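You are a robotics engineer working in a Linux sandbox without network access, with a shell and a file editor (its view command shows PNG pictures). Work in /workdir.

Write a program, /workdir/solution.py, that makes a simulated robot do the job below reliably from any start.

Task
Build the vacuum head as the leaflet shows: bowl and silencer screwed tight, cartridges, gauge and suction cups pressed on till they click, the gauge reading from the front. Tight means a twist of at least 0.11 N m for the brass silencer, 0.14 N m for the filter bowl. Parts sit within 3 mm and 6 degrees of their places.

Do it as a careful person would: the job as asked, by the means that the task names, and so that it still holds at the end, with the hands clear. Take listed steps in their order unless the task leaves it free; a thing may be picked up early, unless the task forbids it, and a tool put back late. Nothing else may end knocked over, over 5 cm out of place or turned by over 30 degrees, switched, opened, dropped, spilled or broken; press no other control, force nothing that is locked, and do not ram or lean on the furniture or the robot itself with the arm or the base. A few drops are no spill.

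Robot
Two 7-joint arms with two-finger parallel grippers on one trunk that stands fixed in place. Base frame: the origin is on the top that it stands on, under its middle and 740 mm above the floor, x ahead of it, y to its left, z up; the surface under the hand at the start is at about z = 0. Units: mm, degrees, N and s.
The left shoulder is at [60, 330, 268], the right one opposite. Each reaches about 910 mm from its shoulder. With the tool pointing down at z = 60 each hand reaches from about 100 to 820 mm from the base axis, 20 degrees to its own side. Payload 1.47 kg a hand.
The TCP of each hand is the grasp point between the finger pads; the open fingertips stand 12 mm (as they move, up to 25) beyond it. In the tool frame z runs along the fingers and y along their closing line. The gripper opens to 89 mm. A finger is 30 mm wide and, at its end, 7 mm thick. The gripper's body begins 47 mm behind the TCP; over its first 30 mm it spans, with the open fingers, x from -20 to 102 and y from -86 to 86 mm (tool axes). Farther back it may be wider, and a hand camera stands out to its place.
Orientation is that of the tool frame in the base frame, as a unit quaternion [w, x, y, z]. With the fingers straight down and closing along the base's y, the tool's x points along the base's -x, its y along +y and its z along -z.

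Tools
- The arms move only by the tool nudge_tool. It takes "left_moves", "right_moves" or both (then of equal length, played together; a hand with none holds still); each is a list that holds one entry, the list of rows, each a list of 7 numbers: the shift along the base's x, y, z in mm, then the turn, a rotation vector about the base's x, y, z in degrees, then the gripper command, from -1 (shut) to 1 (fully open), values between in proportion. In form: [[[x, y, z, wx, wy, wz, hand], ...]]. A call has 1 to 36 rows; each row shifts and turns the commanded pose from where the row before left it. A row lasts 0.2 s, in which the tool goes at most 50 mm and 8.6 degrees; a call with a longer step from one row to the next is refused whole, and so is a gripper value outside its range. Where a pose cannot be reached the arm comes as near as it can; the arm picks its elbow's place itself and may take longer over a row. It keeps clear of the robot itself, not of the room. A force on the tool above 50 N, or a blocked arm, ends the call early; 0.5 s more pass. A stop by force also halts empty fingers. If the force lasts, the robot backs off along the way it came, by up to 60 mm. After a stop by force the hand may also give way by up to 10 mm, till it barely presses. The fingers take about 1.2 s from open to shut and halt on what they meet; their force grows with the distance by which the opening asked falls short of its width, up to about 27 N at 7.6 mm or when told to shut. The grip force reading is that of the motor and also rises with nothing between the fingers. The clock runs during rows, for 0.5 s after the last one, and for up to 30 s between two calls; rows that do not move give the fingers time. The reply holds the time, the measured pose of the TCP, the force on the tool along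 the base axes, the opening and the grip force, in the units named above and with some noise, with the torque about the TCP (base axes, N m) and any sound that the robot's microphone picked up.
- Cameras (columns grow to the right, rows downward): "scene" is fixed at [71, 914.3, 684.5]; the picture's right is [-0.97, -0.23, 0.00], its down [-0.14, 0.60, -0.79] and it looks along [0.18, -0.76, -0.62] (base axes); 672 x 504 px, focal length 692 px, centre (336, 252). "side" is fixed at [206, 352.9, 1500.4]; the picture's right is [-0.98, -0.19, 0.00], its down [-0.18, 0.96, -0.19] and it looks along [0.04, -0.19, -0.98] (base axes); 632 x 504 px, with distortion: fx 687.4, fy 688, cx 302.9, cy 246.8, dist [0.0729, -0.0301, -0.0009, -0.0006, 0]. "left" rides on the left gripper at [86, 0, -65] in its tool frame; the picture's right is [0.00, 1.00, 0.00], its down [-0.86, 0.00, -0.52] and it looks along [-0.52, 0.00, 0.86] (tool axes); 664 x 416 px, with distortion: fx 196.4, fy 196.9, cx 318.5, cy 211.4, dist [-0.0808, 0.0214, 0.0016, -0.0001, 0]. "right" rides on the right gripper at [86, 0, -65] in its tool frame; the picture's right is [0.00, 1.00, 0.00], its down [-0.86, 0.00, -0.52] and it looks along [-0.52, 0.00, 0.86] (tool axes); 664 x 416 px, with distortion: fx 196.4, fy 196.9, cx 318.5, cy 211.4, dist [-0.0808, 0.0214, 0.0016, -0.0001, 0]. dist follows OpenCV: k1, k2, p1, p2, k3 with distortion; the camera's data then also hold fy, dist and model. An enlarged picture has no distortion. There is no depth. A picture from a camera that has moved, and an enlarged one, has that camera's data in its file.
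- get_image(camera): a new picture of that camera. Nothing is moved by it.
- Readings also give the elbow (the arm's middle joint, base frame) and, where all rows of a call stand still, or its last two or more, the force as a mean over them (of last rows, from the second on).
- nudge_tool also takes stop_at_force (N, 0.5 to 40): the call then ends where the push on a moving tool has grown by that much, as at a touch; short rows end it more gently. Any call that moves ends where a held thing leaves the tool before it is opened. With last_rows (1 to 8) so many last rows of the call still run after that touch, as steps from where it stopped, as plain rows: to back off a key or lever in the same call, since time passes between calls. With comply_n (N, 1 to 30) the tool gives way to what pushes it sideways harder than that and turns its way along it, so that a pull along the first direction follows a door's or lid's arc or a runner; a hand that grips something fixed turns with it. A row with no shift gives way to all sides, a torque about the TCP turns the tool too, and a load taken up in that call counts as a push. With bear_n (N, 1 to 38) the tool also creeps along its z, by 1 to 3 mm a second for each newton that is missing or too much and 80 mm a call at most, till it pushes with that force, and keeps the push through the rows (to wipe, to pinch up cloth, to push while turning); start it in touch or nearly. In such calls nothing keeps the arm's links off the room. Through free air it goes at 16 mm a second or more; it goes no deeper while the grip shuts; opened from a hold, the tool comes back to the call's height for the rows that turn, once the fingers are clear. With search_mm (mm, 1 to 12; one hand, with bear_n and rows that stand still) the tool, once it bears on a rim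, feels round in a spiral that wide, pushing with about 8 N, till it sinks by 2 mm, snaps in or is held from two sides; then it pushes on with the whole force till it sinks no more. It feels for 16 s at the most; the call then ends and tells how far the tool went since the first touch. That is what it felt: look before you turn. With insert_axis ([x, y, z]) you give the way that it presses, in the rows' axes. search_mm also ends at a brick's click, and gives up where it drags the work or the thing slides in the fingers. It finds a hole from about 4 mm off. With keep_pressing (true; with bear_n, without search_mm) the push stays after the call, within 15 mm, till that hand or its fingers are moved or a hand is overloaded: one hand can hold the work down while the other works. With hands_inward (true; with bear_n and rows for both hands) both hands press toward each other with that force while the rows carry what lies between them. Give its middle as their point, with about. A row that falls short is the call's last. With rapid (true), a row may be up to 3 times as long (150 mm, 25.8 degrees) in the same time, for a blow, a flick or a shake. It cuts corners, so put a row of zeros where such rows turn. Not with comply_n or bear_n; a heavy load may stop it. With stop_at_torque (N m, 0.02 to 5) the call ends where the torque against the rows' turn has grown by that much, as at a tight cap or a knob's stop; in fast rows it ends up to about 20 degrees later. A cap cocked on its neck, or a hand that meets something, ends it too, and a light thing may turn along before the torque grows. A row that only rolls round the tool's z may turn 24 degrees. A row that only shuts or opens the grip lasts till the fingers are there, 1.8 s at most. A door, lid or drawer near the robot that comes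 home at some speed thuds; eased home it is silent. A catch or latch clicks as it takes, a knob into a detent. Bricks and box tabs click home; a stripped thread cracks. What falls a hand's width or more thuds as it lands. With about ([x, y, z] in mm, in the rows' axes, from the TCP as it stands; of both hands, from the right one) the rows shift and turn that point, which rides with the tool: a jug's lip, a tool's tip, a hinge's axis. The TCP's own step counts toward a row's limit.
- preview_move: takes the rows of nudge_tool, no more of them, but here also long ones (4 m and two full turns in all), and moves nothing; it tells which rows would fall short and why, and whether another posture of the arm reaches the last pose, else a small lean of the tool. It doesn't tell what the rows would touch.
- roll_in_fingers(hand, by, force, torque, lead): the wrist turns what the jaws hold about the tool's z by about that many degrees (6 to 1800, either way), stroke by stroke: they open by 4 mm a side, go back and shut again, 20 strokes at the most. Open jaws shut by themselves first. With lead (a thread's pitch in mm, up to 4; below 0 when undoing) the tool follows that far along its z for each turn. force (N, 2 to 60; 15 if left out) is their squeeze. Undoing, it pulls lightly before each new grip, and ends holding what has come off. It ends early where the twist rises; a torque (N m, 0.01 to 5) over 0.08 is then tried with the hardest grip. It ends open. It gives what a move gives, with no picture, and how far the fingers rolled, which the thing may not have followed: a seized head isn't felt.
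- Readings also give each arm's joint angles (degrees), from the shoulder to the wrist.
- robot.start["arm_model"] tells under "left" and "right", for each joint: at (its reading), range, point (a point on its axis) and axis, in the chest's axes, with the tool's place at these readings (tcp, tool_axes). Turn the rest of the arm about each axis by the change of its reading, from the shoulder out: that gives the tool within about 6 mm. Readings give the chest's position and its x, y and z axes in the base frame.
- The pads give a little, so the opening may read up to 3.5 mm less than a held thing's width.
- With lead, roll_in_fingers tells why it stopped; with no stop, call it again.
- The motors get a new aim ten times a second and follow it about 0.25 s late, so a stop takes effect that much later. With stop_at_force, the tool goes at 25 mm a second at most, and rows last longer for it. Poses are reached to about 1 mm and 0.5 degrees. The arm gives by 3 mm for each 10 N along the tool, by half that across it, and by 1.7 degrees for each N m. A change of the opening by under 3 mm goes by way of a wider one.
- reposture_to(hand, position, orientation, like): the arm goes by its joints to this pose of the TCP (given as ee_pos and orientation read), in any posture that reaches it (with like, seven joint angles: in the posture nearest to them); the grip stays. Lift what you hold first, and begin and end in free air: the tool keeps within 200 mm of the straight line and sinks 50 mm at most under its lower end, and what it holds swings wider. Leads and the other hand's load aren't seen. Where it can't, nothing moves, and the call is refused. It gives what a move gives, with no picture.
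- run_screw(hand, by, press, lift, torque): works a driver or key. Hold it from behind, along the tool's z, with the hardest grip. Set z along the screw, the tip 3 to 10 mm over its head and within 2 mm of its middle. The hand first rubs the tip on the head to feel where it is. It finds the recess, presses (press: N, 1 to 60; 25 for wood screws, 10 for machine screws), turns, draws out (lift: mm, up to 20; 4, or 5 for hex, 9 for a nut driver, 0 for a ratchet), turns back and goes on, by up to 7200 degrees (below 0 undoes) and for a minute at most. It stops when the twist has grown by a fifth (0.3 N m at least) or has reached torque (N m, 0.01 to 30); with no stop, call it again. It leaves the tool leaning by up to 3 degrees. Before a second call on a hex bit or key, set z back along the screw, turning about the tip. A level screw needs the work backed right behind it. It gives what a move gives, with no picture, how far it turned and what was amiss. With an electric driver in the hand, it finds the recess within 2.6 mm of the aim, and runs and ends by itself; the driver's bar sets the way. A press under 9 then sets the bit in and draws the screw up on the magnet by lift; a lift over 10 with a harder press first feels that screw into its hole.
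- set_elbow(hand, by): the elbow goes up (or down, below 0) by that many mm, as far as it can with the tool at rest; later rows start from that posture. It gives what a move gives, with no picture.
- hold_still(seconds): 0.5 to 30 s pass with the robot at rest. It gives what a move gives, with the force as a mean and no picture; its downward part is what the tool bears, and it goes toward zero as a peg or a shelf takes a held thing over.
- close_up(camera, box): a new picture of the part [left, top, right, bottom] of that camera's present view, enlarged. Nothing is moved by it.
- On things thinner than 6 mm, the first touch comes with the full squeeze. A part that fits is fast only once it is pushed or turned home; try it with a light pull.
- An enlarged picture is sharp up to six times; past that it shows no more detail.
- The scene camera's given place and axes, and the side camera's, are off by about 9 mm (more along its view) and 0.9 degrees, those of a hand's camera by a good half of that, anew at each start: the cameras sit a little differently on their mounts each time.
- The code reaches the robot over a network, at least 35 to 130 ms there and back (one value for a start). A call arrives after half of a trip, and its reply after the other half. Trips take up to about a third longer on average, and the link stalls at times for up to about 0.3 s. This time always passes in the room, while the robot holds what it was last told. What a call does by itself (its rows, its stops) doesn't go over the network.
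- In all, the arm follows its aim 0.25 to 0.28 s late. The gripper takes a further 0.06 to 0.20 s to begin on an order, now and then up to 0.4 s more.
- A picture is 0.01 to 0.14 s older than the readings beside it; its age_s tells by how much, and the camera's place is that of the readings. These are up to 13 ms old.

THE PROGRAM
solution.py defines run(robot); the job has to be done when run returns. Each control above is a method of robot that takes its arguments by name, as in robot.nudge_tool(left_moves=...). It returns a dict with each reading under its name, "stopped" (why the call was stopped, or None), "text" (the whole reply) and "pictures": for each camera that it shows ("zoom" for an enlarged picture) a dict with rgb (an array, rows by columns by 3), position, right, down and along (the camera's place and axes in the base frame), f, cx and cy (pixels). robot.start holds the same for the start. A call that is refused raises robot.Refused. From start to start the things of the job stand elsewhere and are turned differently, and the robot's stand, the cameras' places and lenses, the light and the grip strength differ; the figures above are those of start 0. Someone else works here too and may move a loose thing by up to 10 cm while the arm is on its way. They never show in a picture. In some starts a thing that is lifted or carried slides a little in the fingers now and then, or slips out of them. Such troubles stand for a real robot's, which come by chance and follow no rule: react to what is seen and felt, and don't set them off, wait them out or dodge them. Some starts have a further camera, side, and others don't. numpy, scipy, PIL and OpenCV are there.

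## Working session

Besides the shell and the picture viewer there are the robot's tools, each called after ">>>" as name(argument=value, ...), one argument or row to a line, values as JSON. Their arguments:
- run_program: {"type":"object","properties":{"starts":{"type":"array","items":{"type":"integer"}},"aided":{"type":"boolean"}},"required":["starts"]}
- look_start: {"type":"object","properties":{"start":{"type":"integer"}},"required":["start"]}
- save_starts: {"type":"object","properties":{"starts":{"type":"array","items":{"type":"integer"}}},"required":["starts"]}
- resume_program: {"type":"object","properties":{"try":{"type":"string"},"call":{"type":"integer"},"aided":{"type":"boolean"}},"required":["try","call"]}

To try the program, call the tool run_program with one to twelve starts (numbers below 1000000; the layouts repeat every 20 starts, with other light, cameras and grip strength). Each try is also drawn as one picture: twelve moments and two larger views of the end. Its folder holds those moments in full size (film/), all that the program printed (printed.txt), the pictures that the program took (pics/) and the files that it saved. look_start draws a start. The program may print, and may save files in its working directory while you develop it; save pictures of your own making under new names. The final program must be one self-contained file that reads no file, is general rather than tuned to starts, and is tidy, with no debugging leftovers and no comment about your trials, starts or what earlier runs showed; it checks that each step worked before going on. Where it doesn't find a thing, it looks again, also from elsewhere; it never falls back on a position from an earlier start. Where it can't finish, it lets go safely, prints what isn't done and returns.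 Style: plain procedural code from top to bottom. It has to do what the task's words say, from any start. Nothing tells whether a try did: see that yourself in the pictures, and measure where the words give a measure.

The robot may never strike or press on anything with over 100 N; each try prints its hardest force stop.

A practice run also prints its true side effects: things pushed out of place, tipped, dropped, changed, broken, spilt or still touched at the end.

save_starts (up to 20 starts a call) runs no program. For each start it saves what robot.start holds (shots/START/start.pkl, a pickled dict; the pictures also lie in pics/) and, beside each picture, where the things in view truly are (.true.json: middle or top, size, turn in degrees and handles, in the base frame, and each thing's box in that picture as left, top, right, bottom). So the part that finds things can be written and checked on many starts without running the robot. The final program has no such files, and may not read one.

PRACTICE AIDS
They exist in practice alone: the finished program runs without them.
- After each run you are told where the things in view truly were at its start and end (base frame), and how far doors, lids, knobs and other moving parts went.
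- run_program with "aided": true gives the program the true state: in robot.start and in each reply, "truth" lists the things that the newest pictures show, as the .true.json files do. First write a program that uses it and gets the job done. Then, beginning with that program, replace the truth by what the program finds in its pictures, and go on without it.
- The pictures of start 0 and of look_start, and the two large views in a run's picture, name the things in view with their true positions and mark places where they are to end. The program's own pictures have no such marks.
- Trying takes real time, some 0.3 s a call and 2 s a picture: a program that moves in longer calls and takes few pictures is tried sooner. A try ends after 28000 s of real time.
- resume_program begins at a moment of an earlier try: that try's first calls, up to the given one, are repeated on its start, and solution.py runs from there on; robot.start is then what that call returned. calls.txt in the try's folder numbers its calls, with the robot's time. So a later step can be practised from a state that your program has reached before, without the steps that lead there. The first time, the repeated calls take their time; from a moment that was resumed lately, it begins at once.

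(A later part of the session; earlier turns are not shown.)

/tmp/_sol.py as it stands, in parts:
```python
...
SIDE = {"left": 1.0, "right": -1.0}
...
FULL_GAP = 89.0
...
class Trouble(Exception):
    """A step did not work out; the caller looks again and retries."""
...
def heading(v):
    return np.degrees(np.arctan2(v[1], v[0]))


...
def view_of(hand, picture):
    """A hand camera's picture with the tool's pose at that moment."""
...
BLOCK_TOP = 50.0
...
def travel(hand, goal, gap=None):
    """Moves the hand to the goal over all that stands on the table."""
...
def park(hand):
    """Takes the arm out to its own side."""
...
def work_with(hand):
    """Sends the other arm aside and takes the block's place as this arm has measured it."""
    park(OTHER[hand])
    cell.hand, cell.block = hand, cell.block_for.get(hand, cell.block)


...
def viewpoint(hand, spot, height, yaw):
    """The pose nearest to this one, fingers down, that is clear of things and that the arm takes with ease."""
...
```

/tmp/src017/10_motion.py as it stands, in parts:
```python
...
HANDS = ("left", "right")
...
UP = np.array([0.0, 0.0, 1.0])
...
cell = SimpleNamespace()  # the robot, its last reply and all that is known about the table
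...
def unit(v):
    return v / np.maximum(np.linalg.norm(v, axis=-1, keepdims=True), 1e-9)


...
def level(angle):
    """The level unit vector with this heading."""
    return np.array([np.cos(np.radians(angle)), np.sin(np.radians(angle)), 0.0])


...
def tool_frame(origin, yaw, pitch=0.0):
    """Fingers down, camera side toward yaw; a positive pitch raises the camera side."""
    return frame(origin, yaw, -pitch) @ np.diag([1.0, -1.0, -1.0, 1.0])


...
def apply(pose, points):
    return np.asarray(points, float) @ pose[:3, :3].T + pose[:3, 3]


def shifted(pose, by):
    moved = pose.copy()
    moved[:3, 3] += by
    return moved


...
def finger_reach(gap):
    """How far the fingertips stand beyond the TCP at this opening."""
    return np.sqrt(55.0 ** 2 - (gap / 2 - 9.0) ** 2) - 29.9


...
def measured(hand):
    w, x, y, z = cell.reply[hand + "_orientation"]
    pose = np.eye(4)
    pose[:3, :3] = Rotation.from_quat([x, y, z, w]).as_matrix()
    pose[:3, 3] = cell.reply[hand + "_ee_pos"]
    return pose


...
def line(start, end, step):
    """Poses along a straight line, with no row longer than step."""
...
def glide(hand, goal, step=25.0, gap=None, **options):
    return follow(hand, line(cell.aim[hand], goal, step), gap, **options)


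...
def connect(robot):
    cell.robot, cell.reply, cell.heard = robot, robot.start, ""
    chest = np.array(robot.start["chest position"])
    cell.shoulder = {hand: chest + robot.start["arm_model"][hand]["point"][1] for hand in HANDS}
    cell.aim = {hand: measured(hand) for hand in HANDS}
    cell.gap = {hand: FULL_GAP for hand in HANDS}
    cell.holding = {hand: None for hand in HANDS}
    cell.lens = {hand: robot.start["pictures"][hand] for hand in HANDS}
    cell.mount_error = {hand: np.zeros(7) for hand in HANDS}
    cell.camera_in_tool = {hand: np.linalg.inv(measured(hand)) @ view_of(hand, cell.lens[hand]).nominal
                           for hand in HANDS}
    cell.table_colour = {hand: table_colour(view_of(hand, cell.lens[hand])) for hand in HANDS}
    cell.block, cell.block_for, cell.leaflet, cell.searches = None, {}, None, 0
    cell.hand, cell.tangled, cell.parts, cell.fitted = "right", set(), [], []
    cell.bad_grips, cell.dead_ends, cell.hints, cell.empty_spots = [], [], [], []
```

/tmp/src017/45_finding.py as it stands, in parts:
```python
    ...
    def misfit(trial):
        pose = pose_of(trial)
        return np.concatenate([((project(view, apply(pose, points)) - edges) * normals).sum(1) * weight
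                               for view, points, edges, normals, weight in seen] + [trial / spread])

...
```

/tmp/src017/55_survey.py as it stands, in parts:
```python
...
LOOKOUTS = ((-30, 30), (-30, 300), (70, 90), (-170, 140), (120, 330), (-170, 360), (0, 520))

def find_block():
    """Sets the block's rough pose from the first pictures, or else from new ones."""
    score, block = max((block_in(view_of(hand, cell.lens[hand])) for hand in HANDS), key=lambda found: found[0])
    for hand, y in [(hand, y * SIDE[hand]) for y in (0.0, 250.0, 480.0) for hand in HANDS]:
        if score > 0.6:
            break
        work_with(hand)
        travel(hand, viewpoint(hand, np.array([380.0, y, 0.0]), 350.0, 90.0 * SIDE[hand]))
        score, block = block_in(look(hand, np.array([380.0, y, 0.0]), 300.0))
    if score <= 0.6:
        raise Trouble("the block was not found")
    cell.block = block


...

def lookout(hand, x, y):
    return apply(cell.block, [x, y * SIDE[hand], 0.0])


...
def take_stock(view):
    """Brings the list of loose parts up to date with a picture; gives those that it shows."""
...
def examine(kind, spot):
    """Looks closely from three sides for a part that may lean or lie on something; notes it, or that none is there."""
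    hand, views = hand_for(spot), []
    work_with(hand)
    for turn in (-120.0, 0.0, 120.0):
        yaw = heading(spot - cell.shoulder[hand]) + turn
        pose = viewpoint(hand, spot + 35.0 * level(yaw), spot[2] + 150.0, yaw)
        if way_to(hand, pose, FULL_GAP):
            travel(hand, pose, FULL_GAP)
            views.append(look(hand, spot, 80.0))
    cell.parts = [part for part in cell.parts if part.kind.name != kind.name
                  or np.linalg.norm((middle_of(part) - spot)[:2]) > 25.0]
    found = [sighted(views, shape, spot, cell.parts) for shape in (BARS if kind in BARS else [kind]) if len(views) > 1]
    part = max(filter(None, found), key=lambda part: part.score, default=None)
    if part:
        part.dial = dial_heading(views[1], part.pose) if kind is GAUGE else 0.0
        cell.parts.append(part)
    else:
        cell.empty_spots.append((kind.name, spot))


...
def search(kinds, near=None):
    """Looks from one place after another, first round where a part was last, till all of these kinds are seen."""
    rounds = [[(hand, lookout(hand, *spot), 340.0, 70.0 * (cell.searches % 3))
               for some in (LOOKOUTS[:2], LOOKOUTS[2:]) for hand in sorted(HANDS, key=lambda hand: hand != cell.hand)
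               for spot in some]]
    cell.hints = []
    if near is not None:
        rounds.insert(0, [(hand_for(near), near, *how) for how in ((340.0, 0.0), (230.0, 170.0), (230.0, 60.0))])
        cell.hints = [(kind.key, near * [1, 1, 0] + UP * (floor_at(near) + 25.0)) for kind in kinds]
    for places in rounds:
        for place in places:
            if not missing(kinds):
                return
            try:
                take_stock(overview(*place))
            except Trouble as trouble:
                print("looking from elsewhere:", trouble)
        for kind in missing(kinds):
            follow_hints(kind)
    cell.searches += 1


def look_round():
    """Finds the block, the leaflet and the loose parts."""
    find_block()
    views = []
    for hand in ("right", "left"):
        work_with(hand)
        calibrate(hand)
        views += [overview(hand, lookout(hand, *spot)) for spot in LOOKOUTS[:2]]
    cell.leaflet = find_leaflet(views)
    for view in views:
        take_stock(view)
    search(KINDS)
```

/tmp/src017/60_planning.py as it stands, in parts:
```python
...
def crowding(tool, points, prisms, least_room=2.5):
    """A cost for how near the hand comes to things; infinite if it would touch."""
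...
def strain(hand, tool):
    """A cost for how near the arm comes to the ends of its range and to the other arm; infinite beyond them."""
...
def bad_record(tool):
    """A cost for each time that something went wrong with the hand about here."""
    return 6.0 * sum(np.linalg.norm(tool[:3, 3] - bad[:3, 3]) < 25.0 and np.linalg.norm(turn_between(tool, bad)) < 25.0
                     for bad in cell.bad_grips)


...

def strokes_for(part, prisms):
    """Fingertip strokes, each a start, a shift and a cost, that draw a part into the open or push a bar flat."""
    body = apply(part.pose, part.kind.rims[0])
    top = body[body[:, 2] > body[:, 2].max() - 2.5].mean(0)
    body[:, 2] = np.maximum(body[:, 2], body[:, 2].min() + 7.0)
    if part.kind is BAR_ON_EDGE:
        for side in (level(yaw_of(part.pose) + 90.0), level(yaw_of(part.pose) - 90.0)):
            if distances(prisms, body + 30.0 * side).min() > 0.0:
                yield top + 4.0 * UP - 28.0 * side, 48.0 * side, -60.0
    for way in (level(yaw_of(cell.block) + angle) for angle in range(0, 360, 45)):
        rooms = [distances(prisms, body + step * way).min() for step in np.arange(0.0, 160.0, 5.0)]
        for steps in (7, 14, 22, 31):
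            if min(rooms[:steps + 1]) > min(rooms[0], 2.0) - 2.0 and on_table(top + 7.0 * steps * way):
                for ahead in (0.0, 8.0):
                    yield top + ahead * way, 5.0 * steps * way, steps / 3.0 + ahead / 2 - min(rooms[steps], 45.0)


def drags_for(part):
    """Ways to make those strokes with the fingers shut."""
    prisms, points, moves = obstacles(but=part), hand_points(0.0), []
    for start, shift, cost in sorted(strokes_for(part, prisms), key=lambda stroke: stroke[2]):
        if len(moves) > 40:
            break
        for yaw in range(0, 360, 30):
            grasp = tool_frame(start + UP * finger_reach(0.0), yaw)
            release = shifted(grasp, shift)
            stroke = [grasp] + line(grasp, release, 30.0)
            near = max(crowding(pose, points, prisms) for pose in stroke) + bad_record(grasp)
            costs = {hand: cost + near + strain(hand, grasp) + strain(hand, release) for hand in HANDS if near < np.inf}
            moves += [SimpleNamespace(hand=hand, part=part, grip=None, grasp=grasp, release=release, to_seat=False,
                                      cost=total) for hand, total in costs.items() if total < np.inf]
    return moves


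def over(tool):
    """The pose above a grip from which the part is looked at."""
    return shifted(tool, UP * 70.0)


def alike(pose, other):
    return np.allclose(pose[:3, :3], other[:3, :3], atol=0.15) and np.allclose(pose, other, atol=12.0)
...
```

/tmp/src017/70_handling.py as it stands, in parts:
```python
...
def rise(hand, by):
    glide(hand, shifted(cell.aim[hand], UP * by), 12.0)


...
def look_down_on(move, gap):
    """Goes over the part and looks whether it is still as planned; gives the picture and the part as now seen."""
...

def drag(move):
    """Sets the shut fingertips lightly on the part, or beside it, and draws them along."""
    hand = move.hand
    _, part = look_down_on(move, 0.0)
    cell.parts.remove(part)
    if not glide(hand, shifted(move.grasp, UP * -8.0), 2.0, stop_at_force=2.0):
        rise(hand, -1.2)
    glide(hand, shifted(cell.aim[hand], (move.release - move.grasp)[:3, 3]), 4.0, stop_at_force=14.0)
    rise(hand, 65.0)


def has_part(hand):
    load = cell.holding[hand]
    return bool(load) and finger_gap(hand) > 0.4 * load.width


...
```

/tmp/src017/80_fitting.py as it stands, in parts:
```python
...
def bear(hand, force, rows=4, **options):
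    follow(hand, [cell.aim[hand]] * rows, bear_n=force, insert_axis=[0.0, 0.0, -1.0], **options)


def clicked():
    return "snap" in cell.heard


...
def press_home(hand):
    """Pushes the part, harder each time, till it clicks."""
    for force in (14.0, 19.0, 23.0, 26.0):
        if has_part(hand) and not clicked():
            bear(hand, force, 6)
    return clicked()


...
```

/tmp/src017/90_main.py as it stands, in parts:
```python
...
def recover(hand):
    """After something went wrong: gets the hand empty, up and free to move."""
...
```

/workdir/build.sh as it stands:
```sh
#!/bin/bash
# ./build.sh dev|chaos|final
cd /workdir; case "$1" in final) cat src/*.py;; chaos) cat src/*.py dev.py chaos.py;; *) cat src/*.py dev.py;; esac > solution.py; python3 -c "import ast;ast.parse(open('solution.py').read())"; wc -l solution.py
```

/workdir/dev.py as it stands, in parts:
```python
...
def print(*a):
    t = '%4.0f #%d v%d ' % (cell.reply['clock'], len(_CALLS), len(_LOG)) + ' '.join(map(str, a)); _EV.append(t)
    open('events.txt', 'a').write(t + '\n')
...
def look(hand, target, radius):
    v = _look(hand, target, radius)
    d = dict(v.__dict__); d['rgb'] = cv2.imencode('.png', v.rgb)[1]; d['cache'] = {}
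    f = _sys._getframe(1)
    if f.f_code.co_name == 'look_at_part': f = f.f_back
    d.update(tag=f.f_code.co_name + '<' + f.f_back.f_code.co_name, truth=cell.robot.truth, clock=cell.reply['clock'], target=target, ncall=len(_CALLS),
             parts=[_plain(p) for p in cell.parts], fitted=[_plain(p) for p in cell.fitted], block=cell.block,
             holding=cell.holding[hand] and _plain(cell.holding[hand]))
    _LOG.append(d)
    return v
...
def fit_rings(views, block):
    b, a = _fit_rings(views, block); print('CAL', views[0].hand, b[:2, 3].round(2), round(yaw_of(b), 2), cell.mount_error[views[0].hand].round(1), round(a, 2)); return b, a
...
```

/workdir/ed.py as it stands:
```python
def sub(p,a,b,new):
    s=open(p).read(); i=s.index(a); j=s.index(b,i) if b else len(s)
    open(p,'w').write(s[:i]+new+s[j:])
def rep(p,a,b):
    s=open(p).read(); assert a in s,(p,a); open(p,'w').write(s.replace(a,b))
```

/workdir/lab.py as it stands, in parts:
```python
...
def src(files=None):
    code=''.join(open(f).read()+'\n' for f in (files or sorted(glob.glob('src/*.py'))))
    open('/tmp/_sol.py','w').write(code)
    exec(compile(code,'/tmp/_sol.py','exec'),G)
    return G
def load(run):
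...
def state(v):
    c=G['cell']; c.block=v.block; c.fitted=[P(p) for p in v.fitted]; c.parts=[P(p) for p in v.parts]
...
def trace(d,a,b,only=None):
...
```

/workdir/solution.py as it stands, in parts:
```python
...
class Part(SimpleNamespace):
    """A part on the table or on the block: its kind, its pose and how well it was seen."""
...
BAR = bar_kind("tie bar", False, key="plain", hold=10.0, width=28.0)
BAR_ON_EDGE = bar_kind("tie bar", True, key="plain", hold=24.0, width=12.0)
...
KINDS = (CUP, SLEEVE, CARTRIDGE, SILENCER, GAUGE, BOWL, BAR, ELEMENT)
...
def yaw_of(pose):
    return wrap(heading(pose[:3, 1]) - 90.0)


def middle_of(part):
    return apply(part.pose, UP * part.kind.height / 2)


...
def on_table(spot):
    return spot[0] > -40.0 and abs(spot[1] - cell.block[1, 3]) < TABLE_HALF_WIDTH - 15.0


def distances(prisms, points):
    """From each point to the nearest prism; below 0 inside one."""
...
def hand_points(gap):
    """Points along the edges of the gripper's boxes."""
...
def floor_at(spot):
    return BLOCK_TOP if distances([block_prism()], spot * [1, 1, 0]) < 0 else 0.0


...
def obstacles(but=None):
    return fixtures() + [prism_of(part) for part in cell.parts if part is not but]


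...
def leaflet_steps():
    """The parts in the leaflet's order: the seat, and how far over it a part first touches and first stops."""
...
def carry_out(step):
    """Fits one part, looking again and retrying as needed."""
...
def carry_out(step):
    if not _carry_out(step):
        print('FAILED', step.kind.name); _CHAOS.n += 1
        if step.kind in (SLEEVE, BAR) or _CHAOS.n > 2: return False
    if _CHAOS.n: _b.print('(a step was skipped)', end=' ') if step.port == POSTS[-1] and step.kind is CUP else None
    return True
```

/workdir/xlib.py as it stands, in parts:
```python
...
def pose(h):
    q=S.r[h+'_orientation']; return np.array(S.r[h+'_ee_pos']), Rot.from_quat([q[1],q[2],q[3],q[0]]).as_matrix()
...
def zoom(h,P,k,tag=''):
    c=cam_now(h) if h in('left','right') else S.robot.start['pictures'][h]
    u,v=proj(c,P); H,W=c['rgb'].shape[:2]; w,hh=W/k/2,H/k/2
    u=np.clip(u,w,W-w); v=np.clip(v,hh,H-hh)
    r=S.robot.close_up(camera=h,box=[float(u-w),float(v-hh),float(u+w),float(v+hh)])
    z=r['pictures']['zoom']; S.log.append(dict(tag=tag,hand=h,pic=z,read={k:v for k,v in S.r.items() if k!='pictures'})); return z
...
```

View /tmp/m.png

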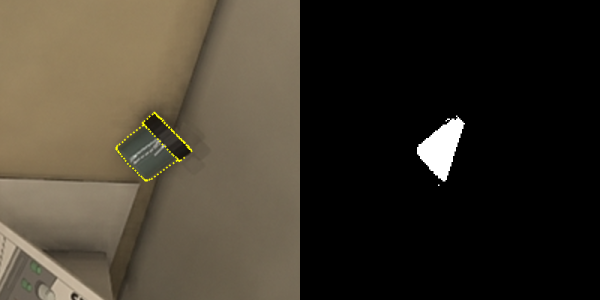

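```bash
cd /workdir && cat > /tmp/a.py <<'E'
from ed import rep, sub
sub('src/60_planning.py','def strokes_for(part, prisms):','def over(tool):','''def strokes_for(part, prisms):
    """Fingertip strokes that push or roll a part into the open, or push a bar flat: (start, shift, dip, cost)."""
    body, middle = apply(part.pose, part.kind.rims[0]), middle_of(part)
    top, bottom = body[body[:, 2] > body[:, 2].max() - 2.5].mean(0), body[:, 2].min()
    body[:, 2] = np.maximum(body[:, 2], bottom + 7.0)
    if part.kind is BAR_ON_EDGE:
        for side in (level(yaw_of(part.pose) + 90.0), level(yaw_of(part.pose) - 90.0)):
            if distances(prisms, body + 30.0 * side).min() > 0.0:
                yield top - 4.0 * UP - 28.0 * side, 48.0 * side, 0.0, -60.0
    for way in (level(yaw_of(cell.block) + angle) for angle in range(0, 360, 45)):
        rooms = [distances(prisms, body + step * way).min() for step in np.arange(0.0, 160.0, 5.0)]
        behind = middle * [1, 1, 0] + (((body - middle) @ way).min() - 24.0) * way
        for steps in (7, 14, 22, 31):
            shift = 5.0 * steps * way
            if min(rooms[:steps + 1]) > min(rooms[0], 2.0) - 2.0 and on_table(middle + 1.4 * shift):
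                cost = steps / 3.0 - min(rooms[steps], 45.0) + 45.0 * (floor_at(middle + shift) < floor_at(middle))
                for height in (4.0, 9.0):
                    yield behind + UP * (bottom + height), shift + 14.0 * way, 0.0, cost + height / 3.0
                for ahead in (0.0, 8.0):
                    yield top + ahead * way, shift, 8.0, cost + ahead / 2 + (20.0 if part.kind is BAR else 6.0)


def drags_for(part):
    """Ways to make those strokes with the fingers shut; one that was made in vain counts as worse."""
    prisms, points, moves = obstacles(but=part), hand_points(0.0), []
    strokes = [(cost + 15.0 * sum(np.allclose([start, 30.0 * unit(shift)], old, atol=8.0) for old in cell.strokes),
                start, shift, dip) for start, shift, dip, cost in strokes_for(part, prisms)]
    for cost, start, shift, dip in sorted(strokes, key=lambda stroke: stroke[0]):
        if len(moves) > 40:
            break
        for yaw in range(0, 360, 30):
            grasp = tool_frame(start + UP * finger_reach(0.0), yaw)
            release = shifted(grasp, shift)
            stroke = [grasp] + line(grasp, release, 30.0)
            near = max(crowding(pose, points, prisms) for pose in stroke) + bad_record(grasp)
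            costs = {hand: cost + near + strain(hand, grasp) + strain(hand, release) for hand in HANDS if near < np.inf}
            moves += [SimpleNamespace(hand=hand, part=part, grip=None, grasp=grasp, release=release, to_seat=False,
                                      dip=dip, cost=total) for hand, total in costs.items() if total < np.inf]
    return moves


''')
sub('src/70_handling.py','def drag(move):','def has_part(hand):','''def drag(move):
    """Sets the shut fingertips behind the part, or lightly on it, and moves them along."""
    hand, shift = move.hand, (move.release - move.grasp)[:3, 3]
    _, part = look_down_on(move, 0.0)
    cell.parts.remove(part)
    cell.strokes.append([apply(move.grasp, UP * finger_reach(0.0)), 30.0 * unit(shift)])
    touched = not glide(hand, shifted(move.grasp, -UP * move.dip), 2.0, stop_at_force=2.0)
    if touched and move.dip:
        rise(hand, -1.2)
    glide(hand, shifted(cell.aim[hand], shift), 4.0, stop_at_force=14.0)
    glide(hand, shifted(cell.aim[hand], UP * 65.0 - 4.0 * unit(shift)), 12.0)


''')
rep('src/10_motion.py','''    cell.bad_grips, cell.dead_ends, cell.hints, cell.empty_spots = [], [], [], []''','''    cell.bad_grips, cell.strokes, cell.dead_ends, cell.hints, cell.empty_spots = [], [], [], [], []''')
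E
python3 - < /tmp/a.py
cat > mkresume.py <<'E'
"""python3 - < ...: mk(run, view, nsteps_done, max_steps) writes a practice solution.py that goes on from that view's call"""
import pickle, base64, zlib, glob, numpy as np
def mk(run, view, todo, extra=''):
    d=pickle.load(open(f'runs/{run}/log.pkl','rb')); V=[v for f in sorted(glob.glob(f'runs/{run}/views*.pkl')) for v in pickle.load(open(f,'rb'))]; v=V[view]
    st={k:x for k,x in d['start'].items() if k!='truth'}; st['pictures']={h:{**st['pictures'][h],'rgb':np.full_like(st['pictures'][h]['rgb'],128)} for h in ('left','right')}
    call=max(i for i in range(v['ncall']) if d['calls'][i]['name']=='nudge_tool')
    blob=base64.b85encode(zlib.compress(pickle.dumps((st,d['cell'],v['parts'],v['fitted'],v['hand'])))).decode()
    code=''.join(open(f).read() for f in sorted(glob.glob('src/*.py')))+f'''
def run(robot):
    import pickle, base64, zlib
    st,keep,parts,fitted,hand=pickle.loads(zlib.decompress(base64.b85decode({blob!r})))
    connect(SimpleNamespace(start=st)); cell.__dict__.update(keep); cell.robot, cell.reply, cell.hand = robot, robot.start, hand
    cell.block=cell.block_for[hand]; cell.aim={{h:measured(h) for h in HANDS}}
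    P=lambda d: Part(**{{**d,'kind':BAR_ON_EDGE if d['kind'].endswith('edge') else [k for k in KINDS if k.name==d['kind']][0]}})
    cell.parts,cell.fitted=[P(p) for p in parts],[P(p) for p in fitted]
    {extra}
    for step in leaflet_steps()[len(fitted):len(fitted)+{todo}]: print('STEP',step.kind.name,carry_out(step))
'''+open('dev.py').read()
    open('solution.py','w').write(code); print('resume at call',call+1)
E
cat > /tmp/a.py <<'E'
import lab, numpy as np, mkresume, time
G=lab.src(); V,d=lab.load('017_start411'); lab.state(V[100]); p=[p for p in G['cell'].parts if p.kind is G['BAR'] and p.pose[2,3]>20][0]
t=time.time(); M=sorted(G['drags_for'](p),key=lambda m:m.cost); print(time.time()-t)
for m in M[:5]: print(m.hand,round(m.cost,1),m.dip,m.grasp[:3,3],m.release[:3,3],np.round(G['yaw_and_pitch'](m.grasp)))
mkresume.mk('017_start411',100,1)
E
python3 - < /tmp/a.py; sed -n '565,568p' runs/017_start411/calls.txt
```

```text
0.2762789726257324
right 8.0 0.0 [498.02  42.94  83.36] [449.02  42.99  83.36] [90.  0.]
left 8.0 0.0 [498.02  42.94  83.36] [449.02  42.99  83.36] [-90.   0.]
left 10.0 0.0 [498.02  42.94  83.36] [449.02  42.99  83.36] [90.  0.]
left 10.0 0.0 [498.02  42.94  83.36] [449.02  42.99  83.36] [60.  0.]
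right 10.0 0.0 [498.02  42.94  83.36] [449.02  42.99  83.36] [60.  0.]
resume at call 568
565 1174.5 s preview_move
566 1174.6 s preview_move
567 1174.8 s preview_move
568 1179.9 s nudge_tool
```

>>> resume_program(
  try="017_start411",
  call=568,
  aided=true,
)

```text
start 411: the program ran to its end; ended at 1477 s after 128 calls; force stops 0; side effects: none; picture: runs/018_start411/film.png
truly, at the start (base frame, mm): filter element middle [318.0, 109.0, 18.0], turned -116.0 degrees; orange buffer sleeve middle [559.0, 414.0, 20.0], turned 159.0 degrees; orange buffer sleeve middle [647.0, 294.0, 20.0], turned -116.0 degrees; orange buffer sleeve middle [502.0, -68.0, 20.0], turned 93.0 degrees; orange buffer sleeve middle [231.0, 195.0, 20.0], turned 93.0 degrees; tie bar middle [174.0, 22.0, 6.0], turned 164.0 degrees; tie bar middle [252.0, -347.0, 6.0], turned 15.0 degrees; ejector cartridge middle [281.0, 105.0, 10.0], turned 10.0 degrees; ejector cartridge middle [273.0, -20.0, 26.0], turned -90.0 degrees; brass silencer middle [273.0, -68.0, 34.0], turned -90.0 degrees; vacuum gauge middle [273.0, -124.0, 27.0], turned -90.0 degrees; filter bowl middle [439.0, 290.0, 22.0], turned 135.0 degrees; blue suction cup middle [310.0, -235.0, 21.0], turned -92.0 degrees; blue suction cup middle [422.0, -299.0, 21.0], turned 137.0 degrees; blue suction cup middle [611.0, -295.0, 21.0], turned 97.0 degrees; blue suction cup middle [525.0, -351.0, 21.0], turned -102.0 degrees
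truly, at the end (base frame, mm): filter element middle [448.0, -5.0, 68.0], turned -122.0 degrees; orange buffer sleeve middle [455.0, -185.0, 70.0], turned 156.0 degrees; orange buffer sleeve middle [455.0, 85.0, 70.0], turned -46.0 degrees; orange buffer sleeve middle [381.0, 85.0, 70.0], turned 108.0 degrees; orange buffer sleeve middle [381.0, -185.0, 70.0], turned 99.0 degrees; tie bar middle [174.0, 22.0, 6.0], turned 164.0 degrees; tie bar middle [418.0, 85.0, 96.0], turned -90.0 degrees; ejector cartridge middle [386.0, -46.0, 51.0], turned -12.0 degrees; ejector cartridge middle [386.0, 18.0, 51.0], turned -86.0 degrees; brass silencer middle [452.0, -85.0, 64.0], turned -88.0 degrees; vacuum gauge middle [388.0, -114.0, 55.0], turned -90.0 degrees; filter bowl middle [448.0, -5.0, 72.0], turned 139.0 degrees; blue suction cup middle [310.0, -235.0, 21.0], turned -92.0 degrees; blue suction cup middle [422.0, -299.0, 21.0], turned 137.0 degrees; blue suction cup middle [611.0, -295.0, 21.0], turned 97.0 degrees; blue suction cup middle [525.0, -351.0, 21.0], turned -102.0 degrees
real 601 sim 1477 retries 0 | 1477 #128 v20 STEP tie bar True
```

```bash
cd /workdir && ./build.sh dev; sed 's/ calls.*//; s/  */ /g' runs/018_start411/events.txt | cut -c1-130; cat > /tmp/a.py <<'E'
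import pickle,glob,numpy as np,collections
Z=collections.defaultdict(list)
for r in sorted(glob.glob('runs/01[47]_*')):
    V=[v for f in sorted(glob.glob(r+'/views*.pkl')) for v in pickle.load(open(f,'rb'))]
    z={}
    for v in V:
        for t in v['truth'] or []:
            if 'cartridge' in t['name'] and 49<t['centre'][2]<58 and v['tag'].startswith('seen_over'): z.setdefault(int(t['centre'][1]-v['block'][1,3]>36),[]).append((t['centre'][2],t['tilt']))
    if any(a[0]>52 or a[1]>2 for x in z.values() for a in x): print(r,z)
d=pickle.load(open('runs/017_start417/log.pkl','rb'))
import lab; lab.trace(d,155,166)
E
python3 - < /tmp/a.py | cut -c1-250
```

```text
2141 solution.py
1180 #2 v0 PLAN tie bar DRAG right seat=0 cost 8.0 at [419. 43. 56.] tilt 0 grasp [90. 0.] release [90. 0.]
1218 #17 v2 PLAN tie bar DRAG left seat=0 cost 2.7 at [389. 44. 56.] tilt 0 grasp [30. 0.] release [30. 0.]
1247 #30 v4 PLAN tie bar DRAG right seat=0 cost 19.7 at [408. 41. 56.] tilt 0 grasp [120. 0.] release [120. 0.]
1275 #43 v6 PLAN tie bar DRAG right seat=0 cost 33.9 at [407. 42. 56.] tilt 0 grasp [120. 0.] release [120. 0.]
1309 #56 v8 PLAN tie bar DRAG right seat=0 cost 20.6 at [409. 43. 56.] tilt 0 grasp [90. 0.] release [90. 0.]
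1342 #70 v10 PLAN tie bar DRAG right seat=0 cost 35.5 at [409. 43. 56.] tilt 0 grasp [90. 0.] release [90. 0.]
1376 #83 v12 PLAN tie bar DRAG right seat=0 cost 50.4 at [409. 43. 56.] tilt 0 grasp [90. 0.] release [90. 0.]
1410 #96 v14 PLAN tie bar DRAG right seat=0 cost 6.9 at [410. 45. 56.] tilt 0 grasp [90. 0.] release [90. 0.]
1444 #107 v16 PLAN tie bar right seat=1 cost 13.0 at [378. 44. 56.] tilt 0 grasp [-9. 15.] release [-0. 15.]
1464 #120 v19 SLID tie bar [0. 0. 0.] tilt 0.0 gap 28.1 TRUE off [ 0.4 0.1 -0.1] tilt 180
1477 #128 v20 SEAT tie bar felt 1 height -0.3
1477 #128 v20 STEP tie bar True
runs/017_start417 {1: [(51.0, 1), (51.0, 1), (51.0, 1), (51.0, 1), (51.0, 1), (51.0, 1), (51.0, 1), (51.0, 1), (51.0, 1), (51.0, 1), (51.0, 1), (51.0, 1), (51.0, 1), (51.0, 1), (51.0, 1)], 0: [(52.0, 1), (52.0, 1), (52.0, 1), (52.0, 1), (53.0, 2), (5
156 488 command<travel<bring_t [385.8   0.3 112.3] F [0. 1. 1.] gap 20.5 
158 490 command<glide<insert [385.4   0.4 111.4] F [ 0. -1. -0.] gap 20.5 
159 493 command<glide<insert stop_a=5.0 [385.8   1.2  95.1] F [ 1. -0. -1.] gap 20.5 stopped in row 14 (left hand): the force on the tool changed by as much as was asked; the commanded pose now lies on the row's line, as far along as the tool got
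160 510 command<bear<insert bear_n=10.0 search=5.0 [386.4   0.4  84.4] F [0. 1. 0.] gap 20.5 the left tool went since the first touch: [0.3, -0.8, -6.1] | heard: snap | stopped in row 4 (left hand): it sank and bears again, or is held from two sides;
161 511 command<set_gap<let_go [386.4   0.4  84.3] F [0. 0. 0.] gap 32.7 
162 513 command<glide<rise [386.3   1.1 149.4] F [ 0.  0. -0.] gap 32.7 
164 515 command<travel<seen_ov [386.9 -16.7 165.1] F [-0.  1. -1.] gap 32.7 
```

```bash
cd /workdir; cat > /tmp/a.py <<'E'
import pickle,glob,numpy as np,collections, lab
r='runs/017_start417'
V=[v for f in sorted(glob.glob(r+'/views*.pkl')) for v in pickle.load(open(f,'rb'))]; d=pickle.load(open(r+'/log.pkl','rb'))
last=None
for i,v in enumerate(V):
    for t in v['truth'] or []:
        if 'cartridge' in t['name'] and t['centre'][2]>45 and abs(t['centre'][1]-4)<5 and t['centre'][2]<58:
            k=(tuple(t['centre']),t['tilt'],t.get('turn',t.get('yaw')))
            if k!=last: print(i,v['clock'],v['tag'][:25],k); last=k
C=collections.Counter()
for r in sorted(glob.glob('runs/01[47]_*')):
    V=[v for f in sorted(glob.glob(r+'/views*.pkl')) for v in pickle.load(open(f,'rb'))]; d=pickle.load(open(r+'/log.pkl','rb'))
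    for i,c in enumerate(d['calls']):
        if 'snap' in str((c.get('reply') or {}).get('heard')):
            vs=[v for v in V[c['nview']:] if v['tag'].startswith('seen_over')][:1]
            if not vs or not vs[0]['truth']: continue
            t=min(vs[0]['truth'],key=lambda t:np.linalg.norm(np.array(t['centre'])-vs[0]['target']))
            if np.linalg.norm(np.array(t['centre'])-vs[0]['target'])<12: C[t['name'].split()[-1],c['where'].split('<')[2]+'<'+c['where'].split('<')[3],t['centre'][2],t['tilt']]+=1
for k in sorted(C): print(k,C[k])
E
python3 - < /tmp/a.py | cut -c1-150
```

```text
31 514.6 seen_over_seat<seen_over_ ((386.0, 4.0, 52.0), 1, -86.0)
72 859.5 set_down<set_down ((386.0, 3.0, 53.0), 2, -86.0)
('cartridge', 'bear<insert', 51.0, 0) 1
('cartridge', 'bear<insert', 51.0, 1) 8
('cartridge', 'bear<insert', 51.0, 2) 2
('cartridge', 'bear<insert', 52.0, 0) 2
('cartridge', 'bear<insert', 52.0, 1) 6
('cartridge', 'bear<insert', 52.0, 2) 4
('cartridge', 'bear<press_home', 51.0, 0) 5
('cartridge', 'bear<press_home', 51.0, 1) 12
('cartridge', 'bear<press_home', 51.0, 2) 7
('cartridge', 'bear<press_home', 52.0, 2) 1
('cup', 'bear<insert', 124.0, 0) 37
('cup', 'bear<press_home', 124.0, 0) 54
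('cup', 'glide<draws_out', 124.0, 0) 1
('gauge', 'bear<insert', 55.0, 0) 7
('gauge', 'bear<press_home', 55.0, 0) 17
```

```bash
cd /workdir && cat > /tmp/a.py <<'E'
from ed import rep
rep('src/80_fitting.py','''    """Pushes the part, harder each time, till it clicks."""
    for force in (14.0, 19.0, 23.0, 26.0):
        if has_part(hand) and not clicked():
            bear(hand, force, 6)
    return clicked()
''','''    """Pushes the part against its stop, and harder each time till it has clicked."""
    for force in (14.0, 19.0, 23.0, 26.0):
        bear(hand, force, 6)
        if clicked() or not has_part(hand):
            break
    return clicked()
''')
E
python3 - < /tmp/a.py; ls runs | head -8; ls runs/001*/pics runs/002*/pics | head -40; ls pics | head -20
```

```text
002_start2
003_start0
004_start0
005_start0
006_start0
007_start0
008_start11
008_start14ls: cannot access 'runs/001*/pics': No such file or directory
ls: cannot access 'runs/002*/pics': No such file or directory
```

```bash
cd /workdir && ls runs/002_start2 runs/003_start0 runs/003_start0/pics runs/004_start0/pics 2>&1 | head -40 | tr '\n' ' '; ls /tmp/*.png | tr '\n' ' ' | cut -c1-600; ls start0 start0/pics | tr '\n' ' '
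```

```text
ls: cannot access 'runs/003_start0/pics': No such file or directory ls: cannot access 'runs/004_start0/pics': No such file or directory runs/002_start2: calls.txt film.png printed.txt solution.py  runs/003_start0: calls.txt film.png log.pkl printed.txt solution.py /tmp/a.png /tmp/b.png /tmp/m.png /tmp/m2.png /tmp/mont0.png /tmp/mont12.png 
start0: pics  start0/pics: 000_left.json 000_left.png 000_right.json 000_right.png 000_scene.json 000_scene.png 000_side.json 000_side.png 
```

```bash
cd /workdir && cat > solution.py <<'E'
import numpy as np
def run(robot):
    p=robot.get_image(camera="scene")["pictures"]["scene"]
    def px(q):
        d=np.array(q)-p["position"]; z=d@p["along"]; return np.array([p["cx"]+p["f"]*(d@p["right"])/z,p["cy"]+p["f"]*(d@p["down"])/z])
    for y in (190,50,-90):
        for s in (60,190):
            c=px([525+s/1.73,y,s]); robot.close_up(camera="scene",box=[float(c[0]-64),float(c[1]-48),float(c[0]+64),float(c[1]+48)])
    c=px([600,50,128]); robot.close_up(camera="scene",box=[float(max(c[0]-140,0)),float(c[1]-140),float(c[0]+140),float(c[1]+140)])
E
sed -n '1,12p' runs/014_start300/calls.txt | tr '\n' ';'
```

```text
1 0.2 s preview_move;2 7.6 s nudge_tool;3 7.7 s preview_move;4 15.6 s nudge_tool;5 17.0 s nudge_tool;6 17.1 s close_up;7 17.3 s preview_move;8 21.7 s nudge_tool;9 21.8 s close_up;10 22.0 s preview_move;11 26.0 s nudge_tool;12 26.2 s close_up;
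```

>>> resume_program(
  try="014_start300",
  call=4,
)

```text
start 300: the program ran to its end; ended at 17 s after 8 calls; force stops 0; side effects: none; picture: runs/019_start300/film.png
truly, at the start (base frame, mm): filter element middle [210.0, 363.0, 18.0], turned 31.0 degrees; orange buffer sleeve middle [120.0, 239.0, 20.0], turned -164.0 degrees; orange buffer sleeve middle [345.0, 479.0, 20.0], turned -87.0 degrees; orange buffer sleeve middle [400.0, 305.0, 20.0], turned -50.0 degrees; orange buffer sleeve middle [515.0, 383.0, 20.0], turned -85.0 degrees; tie bar middle [214.0, 236.0, 6.0], turned -127.0 degrees; tie bar middle [173.0, -147.0, 6.0], turned 153.0 degrees; ejector cartridge middle [223.0, 128.0, 26.0], turned -90.0 degrees; ejector cartridge middle [223.0, 80.0, 26.0], turned -90.0 degrees; brass silencer middle [223.0, 32.0, 34.0], turned -90.0 degrees; vacuum gauge middle [223.0, -24.0, 27.0], turned -90.0 degrees; filter bowl middle [467.0, 285.0, 22.0], turned 103.0 degrees; blue suction cup middle [275.0, -190.0, 21.0], turned -88.0 degrees; blue suction cup middle [388.0, -215.0, 21.0], turned -104.0 degrees; blue suction cup middle [470.0, -187.0, 21.0], turned 101.0 degrees; blue suction cup middle [563.0, -272.0, 21.0], turned -41.0 degrees
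truly, at the end (base frame, mm): filter element middle [210.0, 363.0, 18.0], turned 31.0 degrees; orange buffer sleeve middle [120.0, 239.0, 20.0], turned -164.0 degrees; orange buffer sleeve middle [345.0, 479.0, 20.0], turned -87.0 degrees; orange buffer sleeve middle [400.0, 305.0, 20.0], turned -50.0 degrees; orange buffer sleeve middle [515.0, 383.0, 20.0], turned -85.0 degrees; tie bar middle [214.0, 236.0, 6.0], turned -127.0 degrees; tie bar middle [173.0, -147.0, 6.0], turned 153.0 degrees; ejector cartridge middle [223.0, 128.0, 26.0], turned -90.0 degrees; ejector cartridge middle [223.0, 80.0, 26.0], turned -90.0 degrees; brass silencer middle [223.0, 32.0, 34.0], turned -90.0 degrees; vacuum gauge middle [223.0, -24.0, 27.0], turned -90.0 degrees; filter bowl middle [467.0, 285.0, 22.0], turned 103.0 degrees; blue suction cup middle [275.0, -190.0, 21.0], turned -88.0 degrees; blue suction cup middle [388.0, -215.0, 21.0], turned -104.0 degrees; blue suction cup middle [470.0, -187.0, 21.0], turned 101.0 degrees; blue suction cup middle [563.0, -272.0, 21.0], turned -41.0 degrees
```

```bash
cd /workdir && ./build.sh dev; ls runs/019_start300/pics | tr '\n' ' '; cp $(ls runs/019_start300/pics/*zoom*.png | tail -1) /tmp/leaf.png; python3 -c "
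import cv2; print(cv2.imread('/tmp/leaf.png').shape)"
```

```text
2142 solution.py
007_scene.json 007_scene.png 008_zoom.json 008_zoom.png 009_zoom.json 009_zoom.png 010_zoom.json 010_zoom.png 011_zoom.json 011_zoom.png 012_zoom.json 012_zoom.png 013_zoom.json 013_zoom.png 014_zoom.json 014_zoom.png (504, 672, 3)
```

View /tmp/leaf.png

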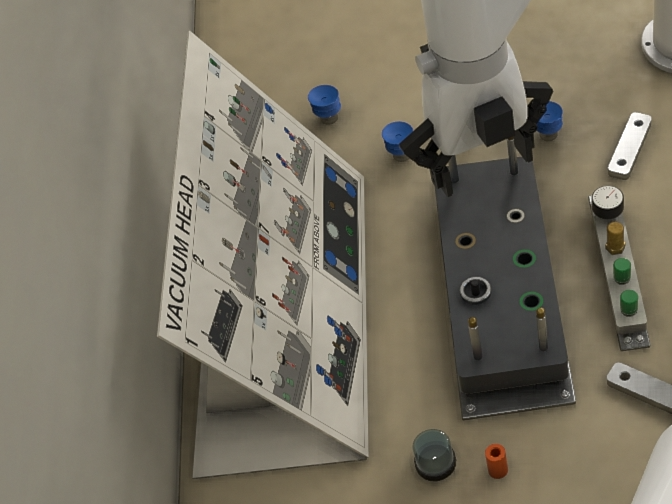

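```bash
cd /workdir && cat > /tmp/a.py <<'E'
import cv2,json,numpy as np,glob
F=sorted(glob.glob('runs/019_start300/pics/*zoom.json')); J=[json.load(open(f)) for f in F]
big=J[-1]; c=np.float32([[158,335],[190,32],[366,178],[368,458]])
W,H=1260,890; Hm=cv2.getPerspectiveTransform(np.float32([[0,0],[W,0],[W,H],[0,H]]),c)
K=lambda j:np.array([[j['f'],0,j['cx']],[0,j['f'],j['cy']],[0,0,1.]]); R=lambda j:np.array([j['right'],j['down'],j['along']])
out=None
for f,j in list(zip(F,J))[::-1]:
    im=cv2.imread(f[:-4]+'png'); M=K(j)@R(j)@R(big).T@np.linalg.inv(K(big))@Hm
    w=cv2.warpPerspective(im,M,(W,H),flags=cv2.INTER_CUBIC|cv2.WARP_INVERSE_MAP); m=cv2.warpPerspective(np.ones(im.shape[:2],np.uint8),M,(W,H),flags=cv2.INTER_NEAREST|cv2.WARP_INVERSE_MAP)
    m=cv2.erode(m,np.ones((9,9)))>0
    if out is None: out=w
    else: out[m]=w[m]
cv2.imwrite('/tmp/leaf2.png',out)
E
python3 - < /tmp/a.py
```

```text
(no output)
```

View /tmp/leaf2.png

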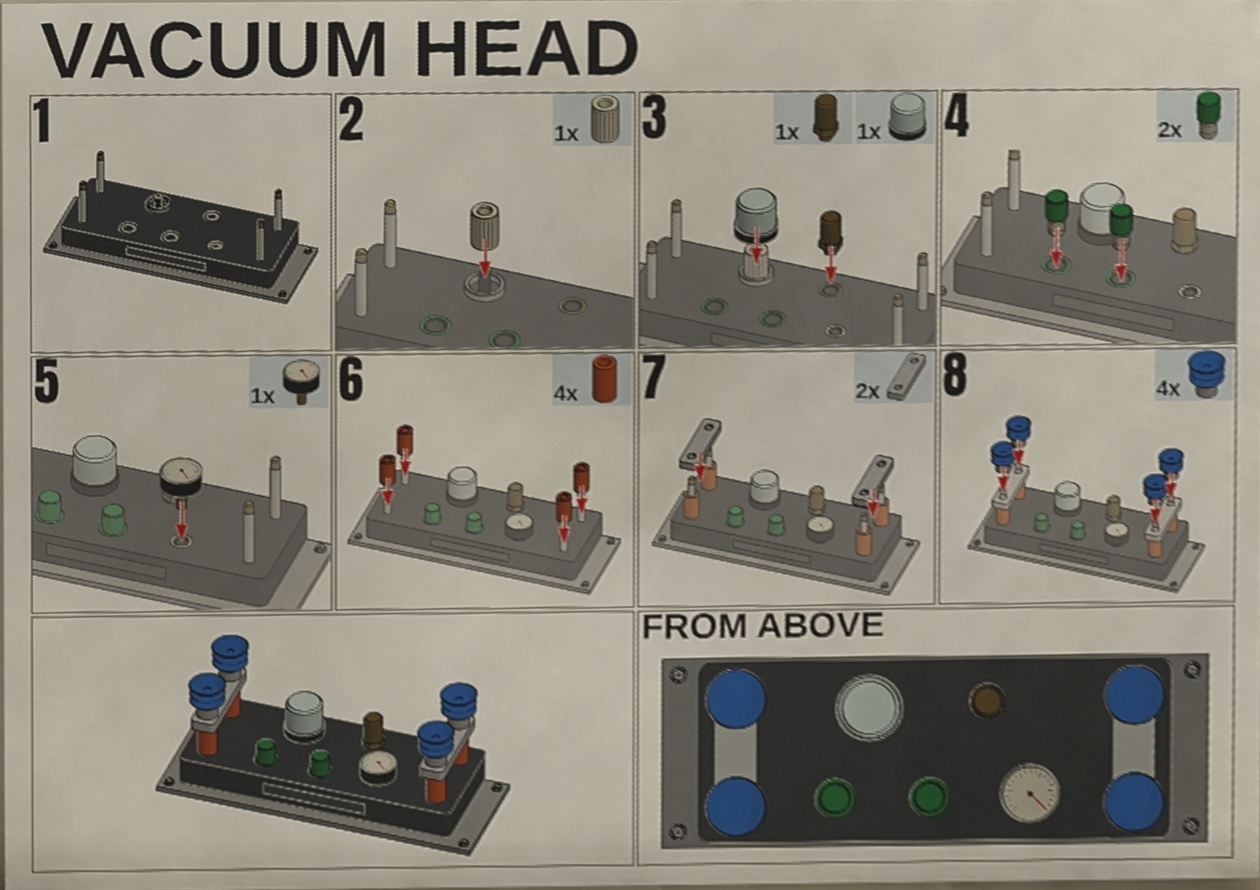

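```bash
cd /workdir; python3 /tmp/unused.py; awk 'length>120{print FILENAME":"FNR}' src/*.py; (echo "SEED=3;N=14;RUNS=['014_start300','014_start302','014_start311']"; cat /tmp/plan.py) | timeout 560 python3 - 2>&1 | tail -5 | cut -c1-200; ./build.sh final; cp -r src /tmp/src020; grep -n -i "truth\|pickle\|open(\|chaos\|debug\|trial\| start [0-9]\|run [0-9]" solution.py; grep -n "print(" solution.py; grep -n "#" solution.py | grep -v "# -----" | cut -c1-140
```

```text
unused ['run'] dups []
undefined []
(87.0, '0 seat') 2
(87.0, '87 0 seat') 1
(90.0, '0 seat') 2
(90.0, '90 0 seat') 6
2.1186459348315285 6.562605381011963
2057 solution.py
874:    def misfit(trial):
875:        pose = pose_of(trial)
877:                               for view, points, edges, normals, weight in seen] + [trial / spread])
1320:                print("looking from elsewhere:", trouble)
1980:        print("while clearing up:", trouble)
2033:            print("retrying:", trouble)
2053:        print("stopped:", trouble)
2055:    print("not done: " + ", ".join(step.kind.name for step in steps) if steps else "the vacuum head is built")
20:cell = SimpleNamespace()  # the robot, its last reply and all that is known about the table
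572:# tilts: the ways it can lie; hold: the height at which it is gripped; width: its width there.
779:SURE, LIKELY = 0.62, 0.4  # how well a part has to match a picture
780:RACKED = {CARTRIDGE: 4.0, GAUGE: 4.0, SILENCER: 10.0}  # the height of a foot in the rack
1057:        for _ in range(2):  # the second time for parts that touch one found the first time
1252:            part.pose, part.score = again.pose, again.score + 0.06  # it yields only to a clearly better reading
1342:SLACK = 14.0  # how much wider than a part the fingers come down where there is room
1609:HOVER = 8.0  # how far over its first touch a part is held for a last look
1610:FRONT_DIAL = -135.0  # the needle's heading on the block when the gauge reads from the front
1777:SEATED = 2.5  # a part counts as home when it is felt or seen within this of its seat
```

```bash
cd /workdir && cat > /tmp/a.py <<'E'
from ed import rep, sub
p='src/55_survey.py'
sub(p,'def find_block():','def lookout(hand, x, y):','''def look_from(hand, pose, target, radius):
    """A list that holds the picture of the target from this pose; it is empty if the arm does not get there."""
    try:
        travel(hand, pose, FULL_GAP)
    except Trouble as trouble:
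        print("looking from elsewhere:", trouble)
        return []
    return [look(hand, target, radius)]


def find_block():
    """Sets the block's rough pose from the first pictures, or else from new ones."""
    views = [view_of(hand, cell.lens[hand]) for hand in HANDS]
    places = [(hand, np.array([380.0, y * SIDE[hand], 0.0])) for y in (0.0, 250.0, 480.0) for hand in HANDS]
    while True:
        score, cell.block = max(map(block_in, views), key=lambda found: found[0])
        if score > 0.6:
            return
        if not places:
            raise Trouble("the block was not found")
        hand, spot = places.pop(0)
        work_with(hand)
        views += look_from(hand, viewpoint(hand, spot, 350.0, 90.0 * SIDE[hand]), spot, 300.0)


def calibrate(hand):
    """Looks at the block's rings from four sides to learn the camera's mounting and the block's pose."""
    for more in (0.0, 25.0, 50.0):
        views = []
        for y, height, turn in ((0, 150, -120), (-110, 165, -40), (0, 250, 40), (110, 165, 120)):
            spot = apply(cell.block, [0, -y * SIDE[hand], 0])
            yaw = heading(spot - cell.shoulder[hand]) - SIDE[hand] * (turn - more)
            views += look_from(hand, viewpoint(hand, spot, height + more, yaw), apply(cell.block, UP * BLOCK_TOP), 105.0)
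        cell.mount_error[hand] = np.zeros(7)
        block, agreeing = fit_rings(views, cell.block) if len(views) > 2 else (None, 0.0)
        if agreeing > 0.75:
            cell.block = cell.block_for[hand] = block
            return
    raise Trouble("the block's rings were not made out")


def overview(hand, spot, height=340.0, turn=0.0):
    """A wide picture of the table round the spot, in a list."""
    work_with(hand)
    pose = viewpoint(hand, spot, height, (90.0 - turn) * SIDE[hand])
    return look_from(hand, pose, apply(pose, [10.0, 0.0, height]), 0.69 * height)


''')
rep(p,'''            views += look_from(hand, viewpoint(hand, spot, height + more, yaw), apply(cell.block, UP * BLOCK_TOP), 105.0)
''','''            pose = viewpoint(hand, spot, height + more, yaw)
            views += look_from(hand, pose, apply(cell.block, UP * BLOCK_TOP), 105.0)
''')
rep(p,'''            try:
                take_stock(overview(*place))
            except Trouble as trouble:
                print("looking from elsewhere:", trouble)
''','''            for view in overview(*place):
                take_stock(view)
''')
rep(p,'''        views += [overview(hand, lookout(hand, *spot)) for spot in LOOKOUTS[:2]]
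''','''        for spot in LOOKOUTS[:2]:
            views += overview(hand, lookout(hand, *spot))
''')
rep(p,'''            travel(hand, pose, FULL_GAP)
            views.append(look(hand, spot, 80.0))
''','''            views += look_from(hand, pose, spot, 80.0)
''')
sub('src/90_main.py','def run(robot):',None,'''def withdraw(hand):
    """Puts down what the hand still holds and takes the arm out of the way."""
    try:
        if has_part(hand):
            recover(hand)
        park(hand)
    except Trouble as trouble:
        print("while withdrawing:", trouble)


def run(robot):
    connect(robot)
    steps = leaflet_steps()
    try:
        look_round()
        while steps and carry_out(steps[0]):
            steps.pop(0)
    except Trouble as trouble:
        print("stopped:", trouble)
    for hand in sorted(HANDS, key=lambda hand: hand != cell.hand):
        withdraw(hand)
    print("not done: " + ", ".join(step.kind.name for step in steps) if steps else "the vacuum head is built")
''')
rep('src/45_finding.py','''    def misfit(trial):
        pose = pose_of(trial)
''','''    def misfit(guess):
        pose = pose_of(guess)
''')
rep('src/45_finding.py','[trial / spread]','[guess / spread]')
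rep('dev.py',"if f.f_code.co_name == 'look_at_part'","if f.f_code.co_name in ('look_at_part', 'look_from')")
E
python3 - < /tmp/a.py; python3 /tmp/unused.py; awk 'length>120{print FILENAME":"FNR}' src/*.py; ./build.sh final; rm -rf /tmp/src020; cp -r src /tmp/src020; tail -c 300 solution.py | cat -A | tail -3
```

```text
unused ['run'] dups []
undefined []
2073 solution.py
    for hand in sorted(HANDS, key=lambda hand: hand != cell.hand):$
        withdraw(hand)$
    print("not done: " + ", ".join(step.kind.name for step in steps) if steps else "the vacuum head is built")$
```

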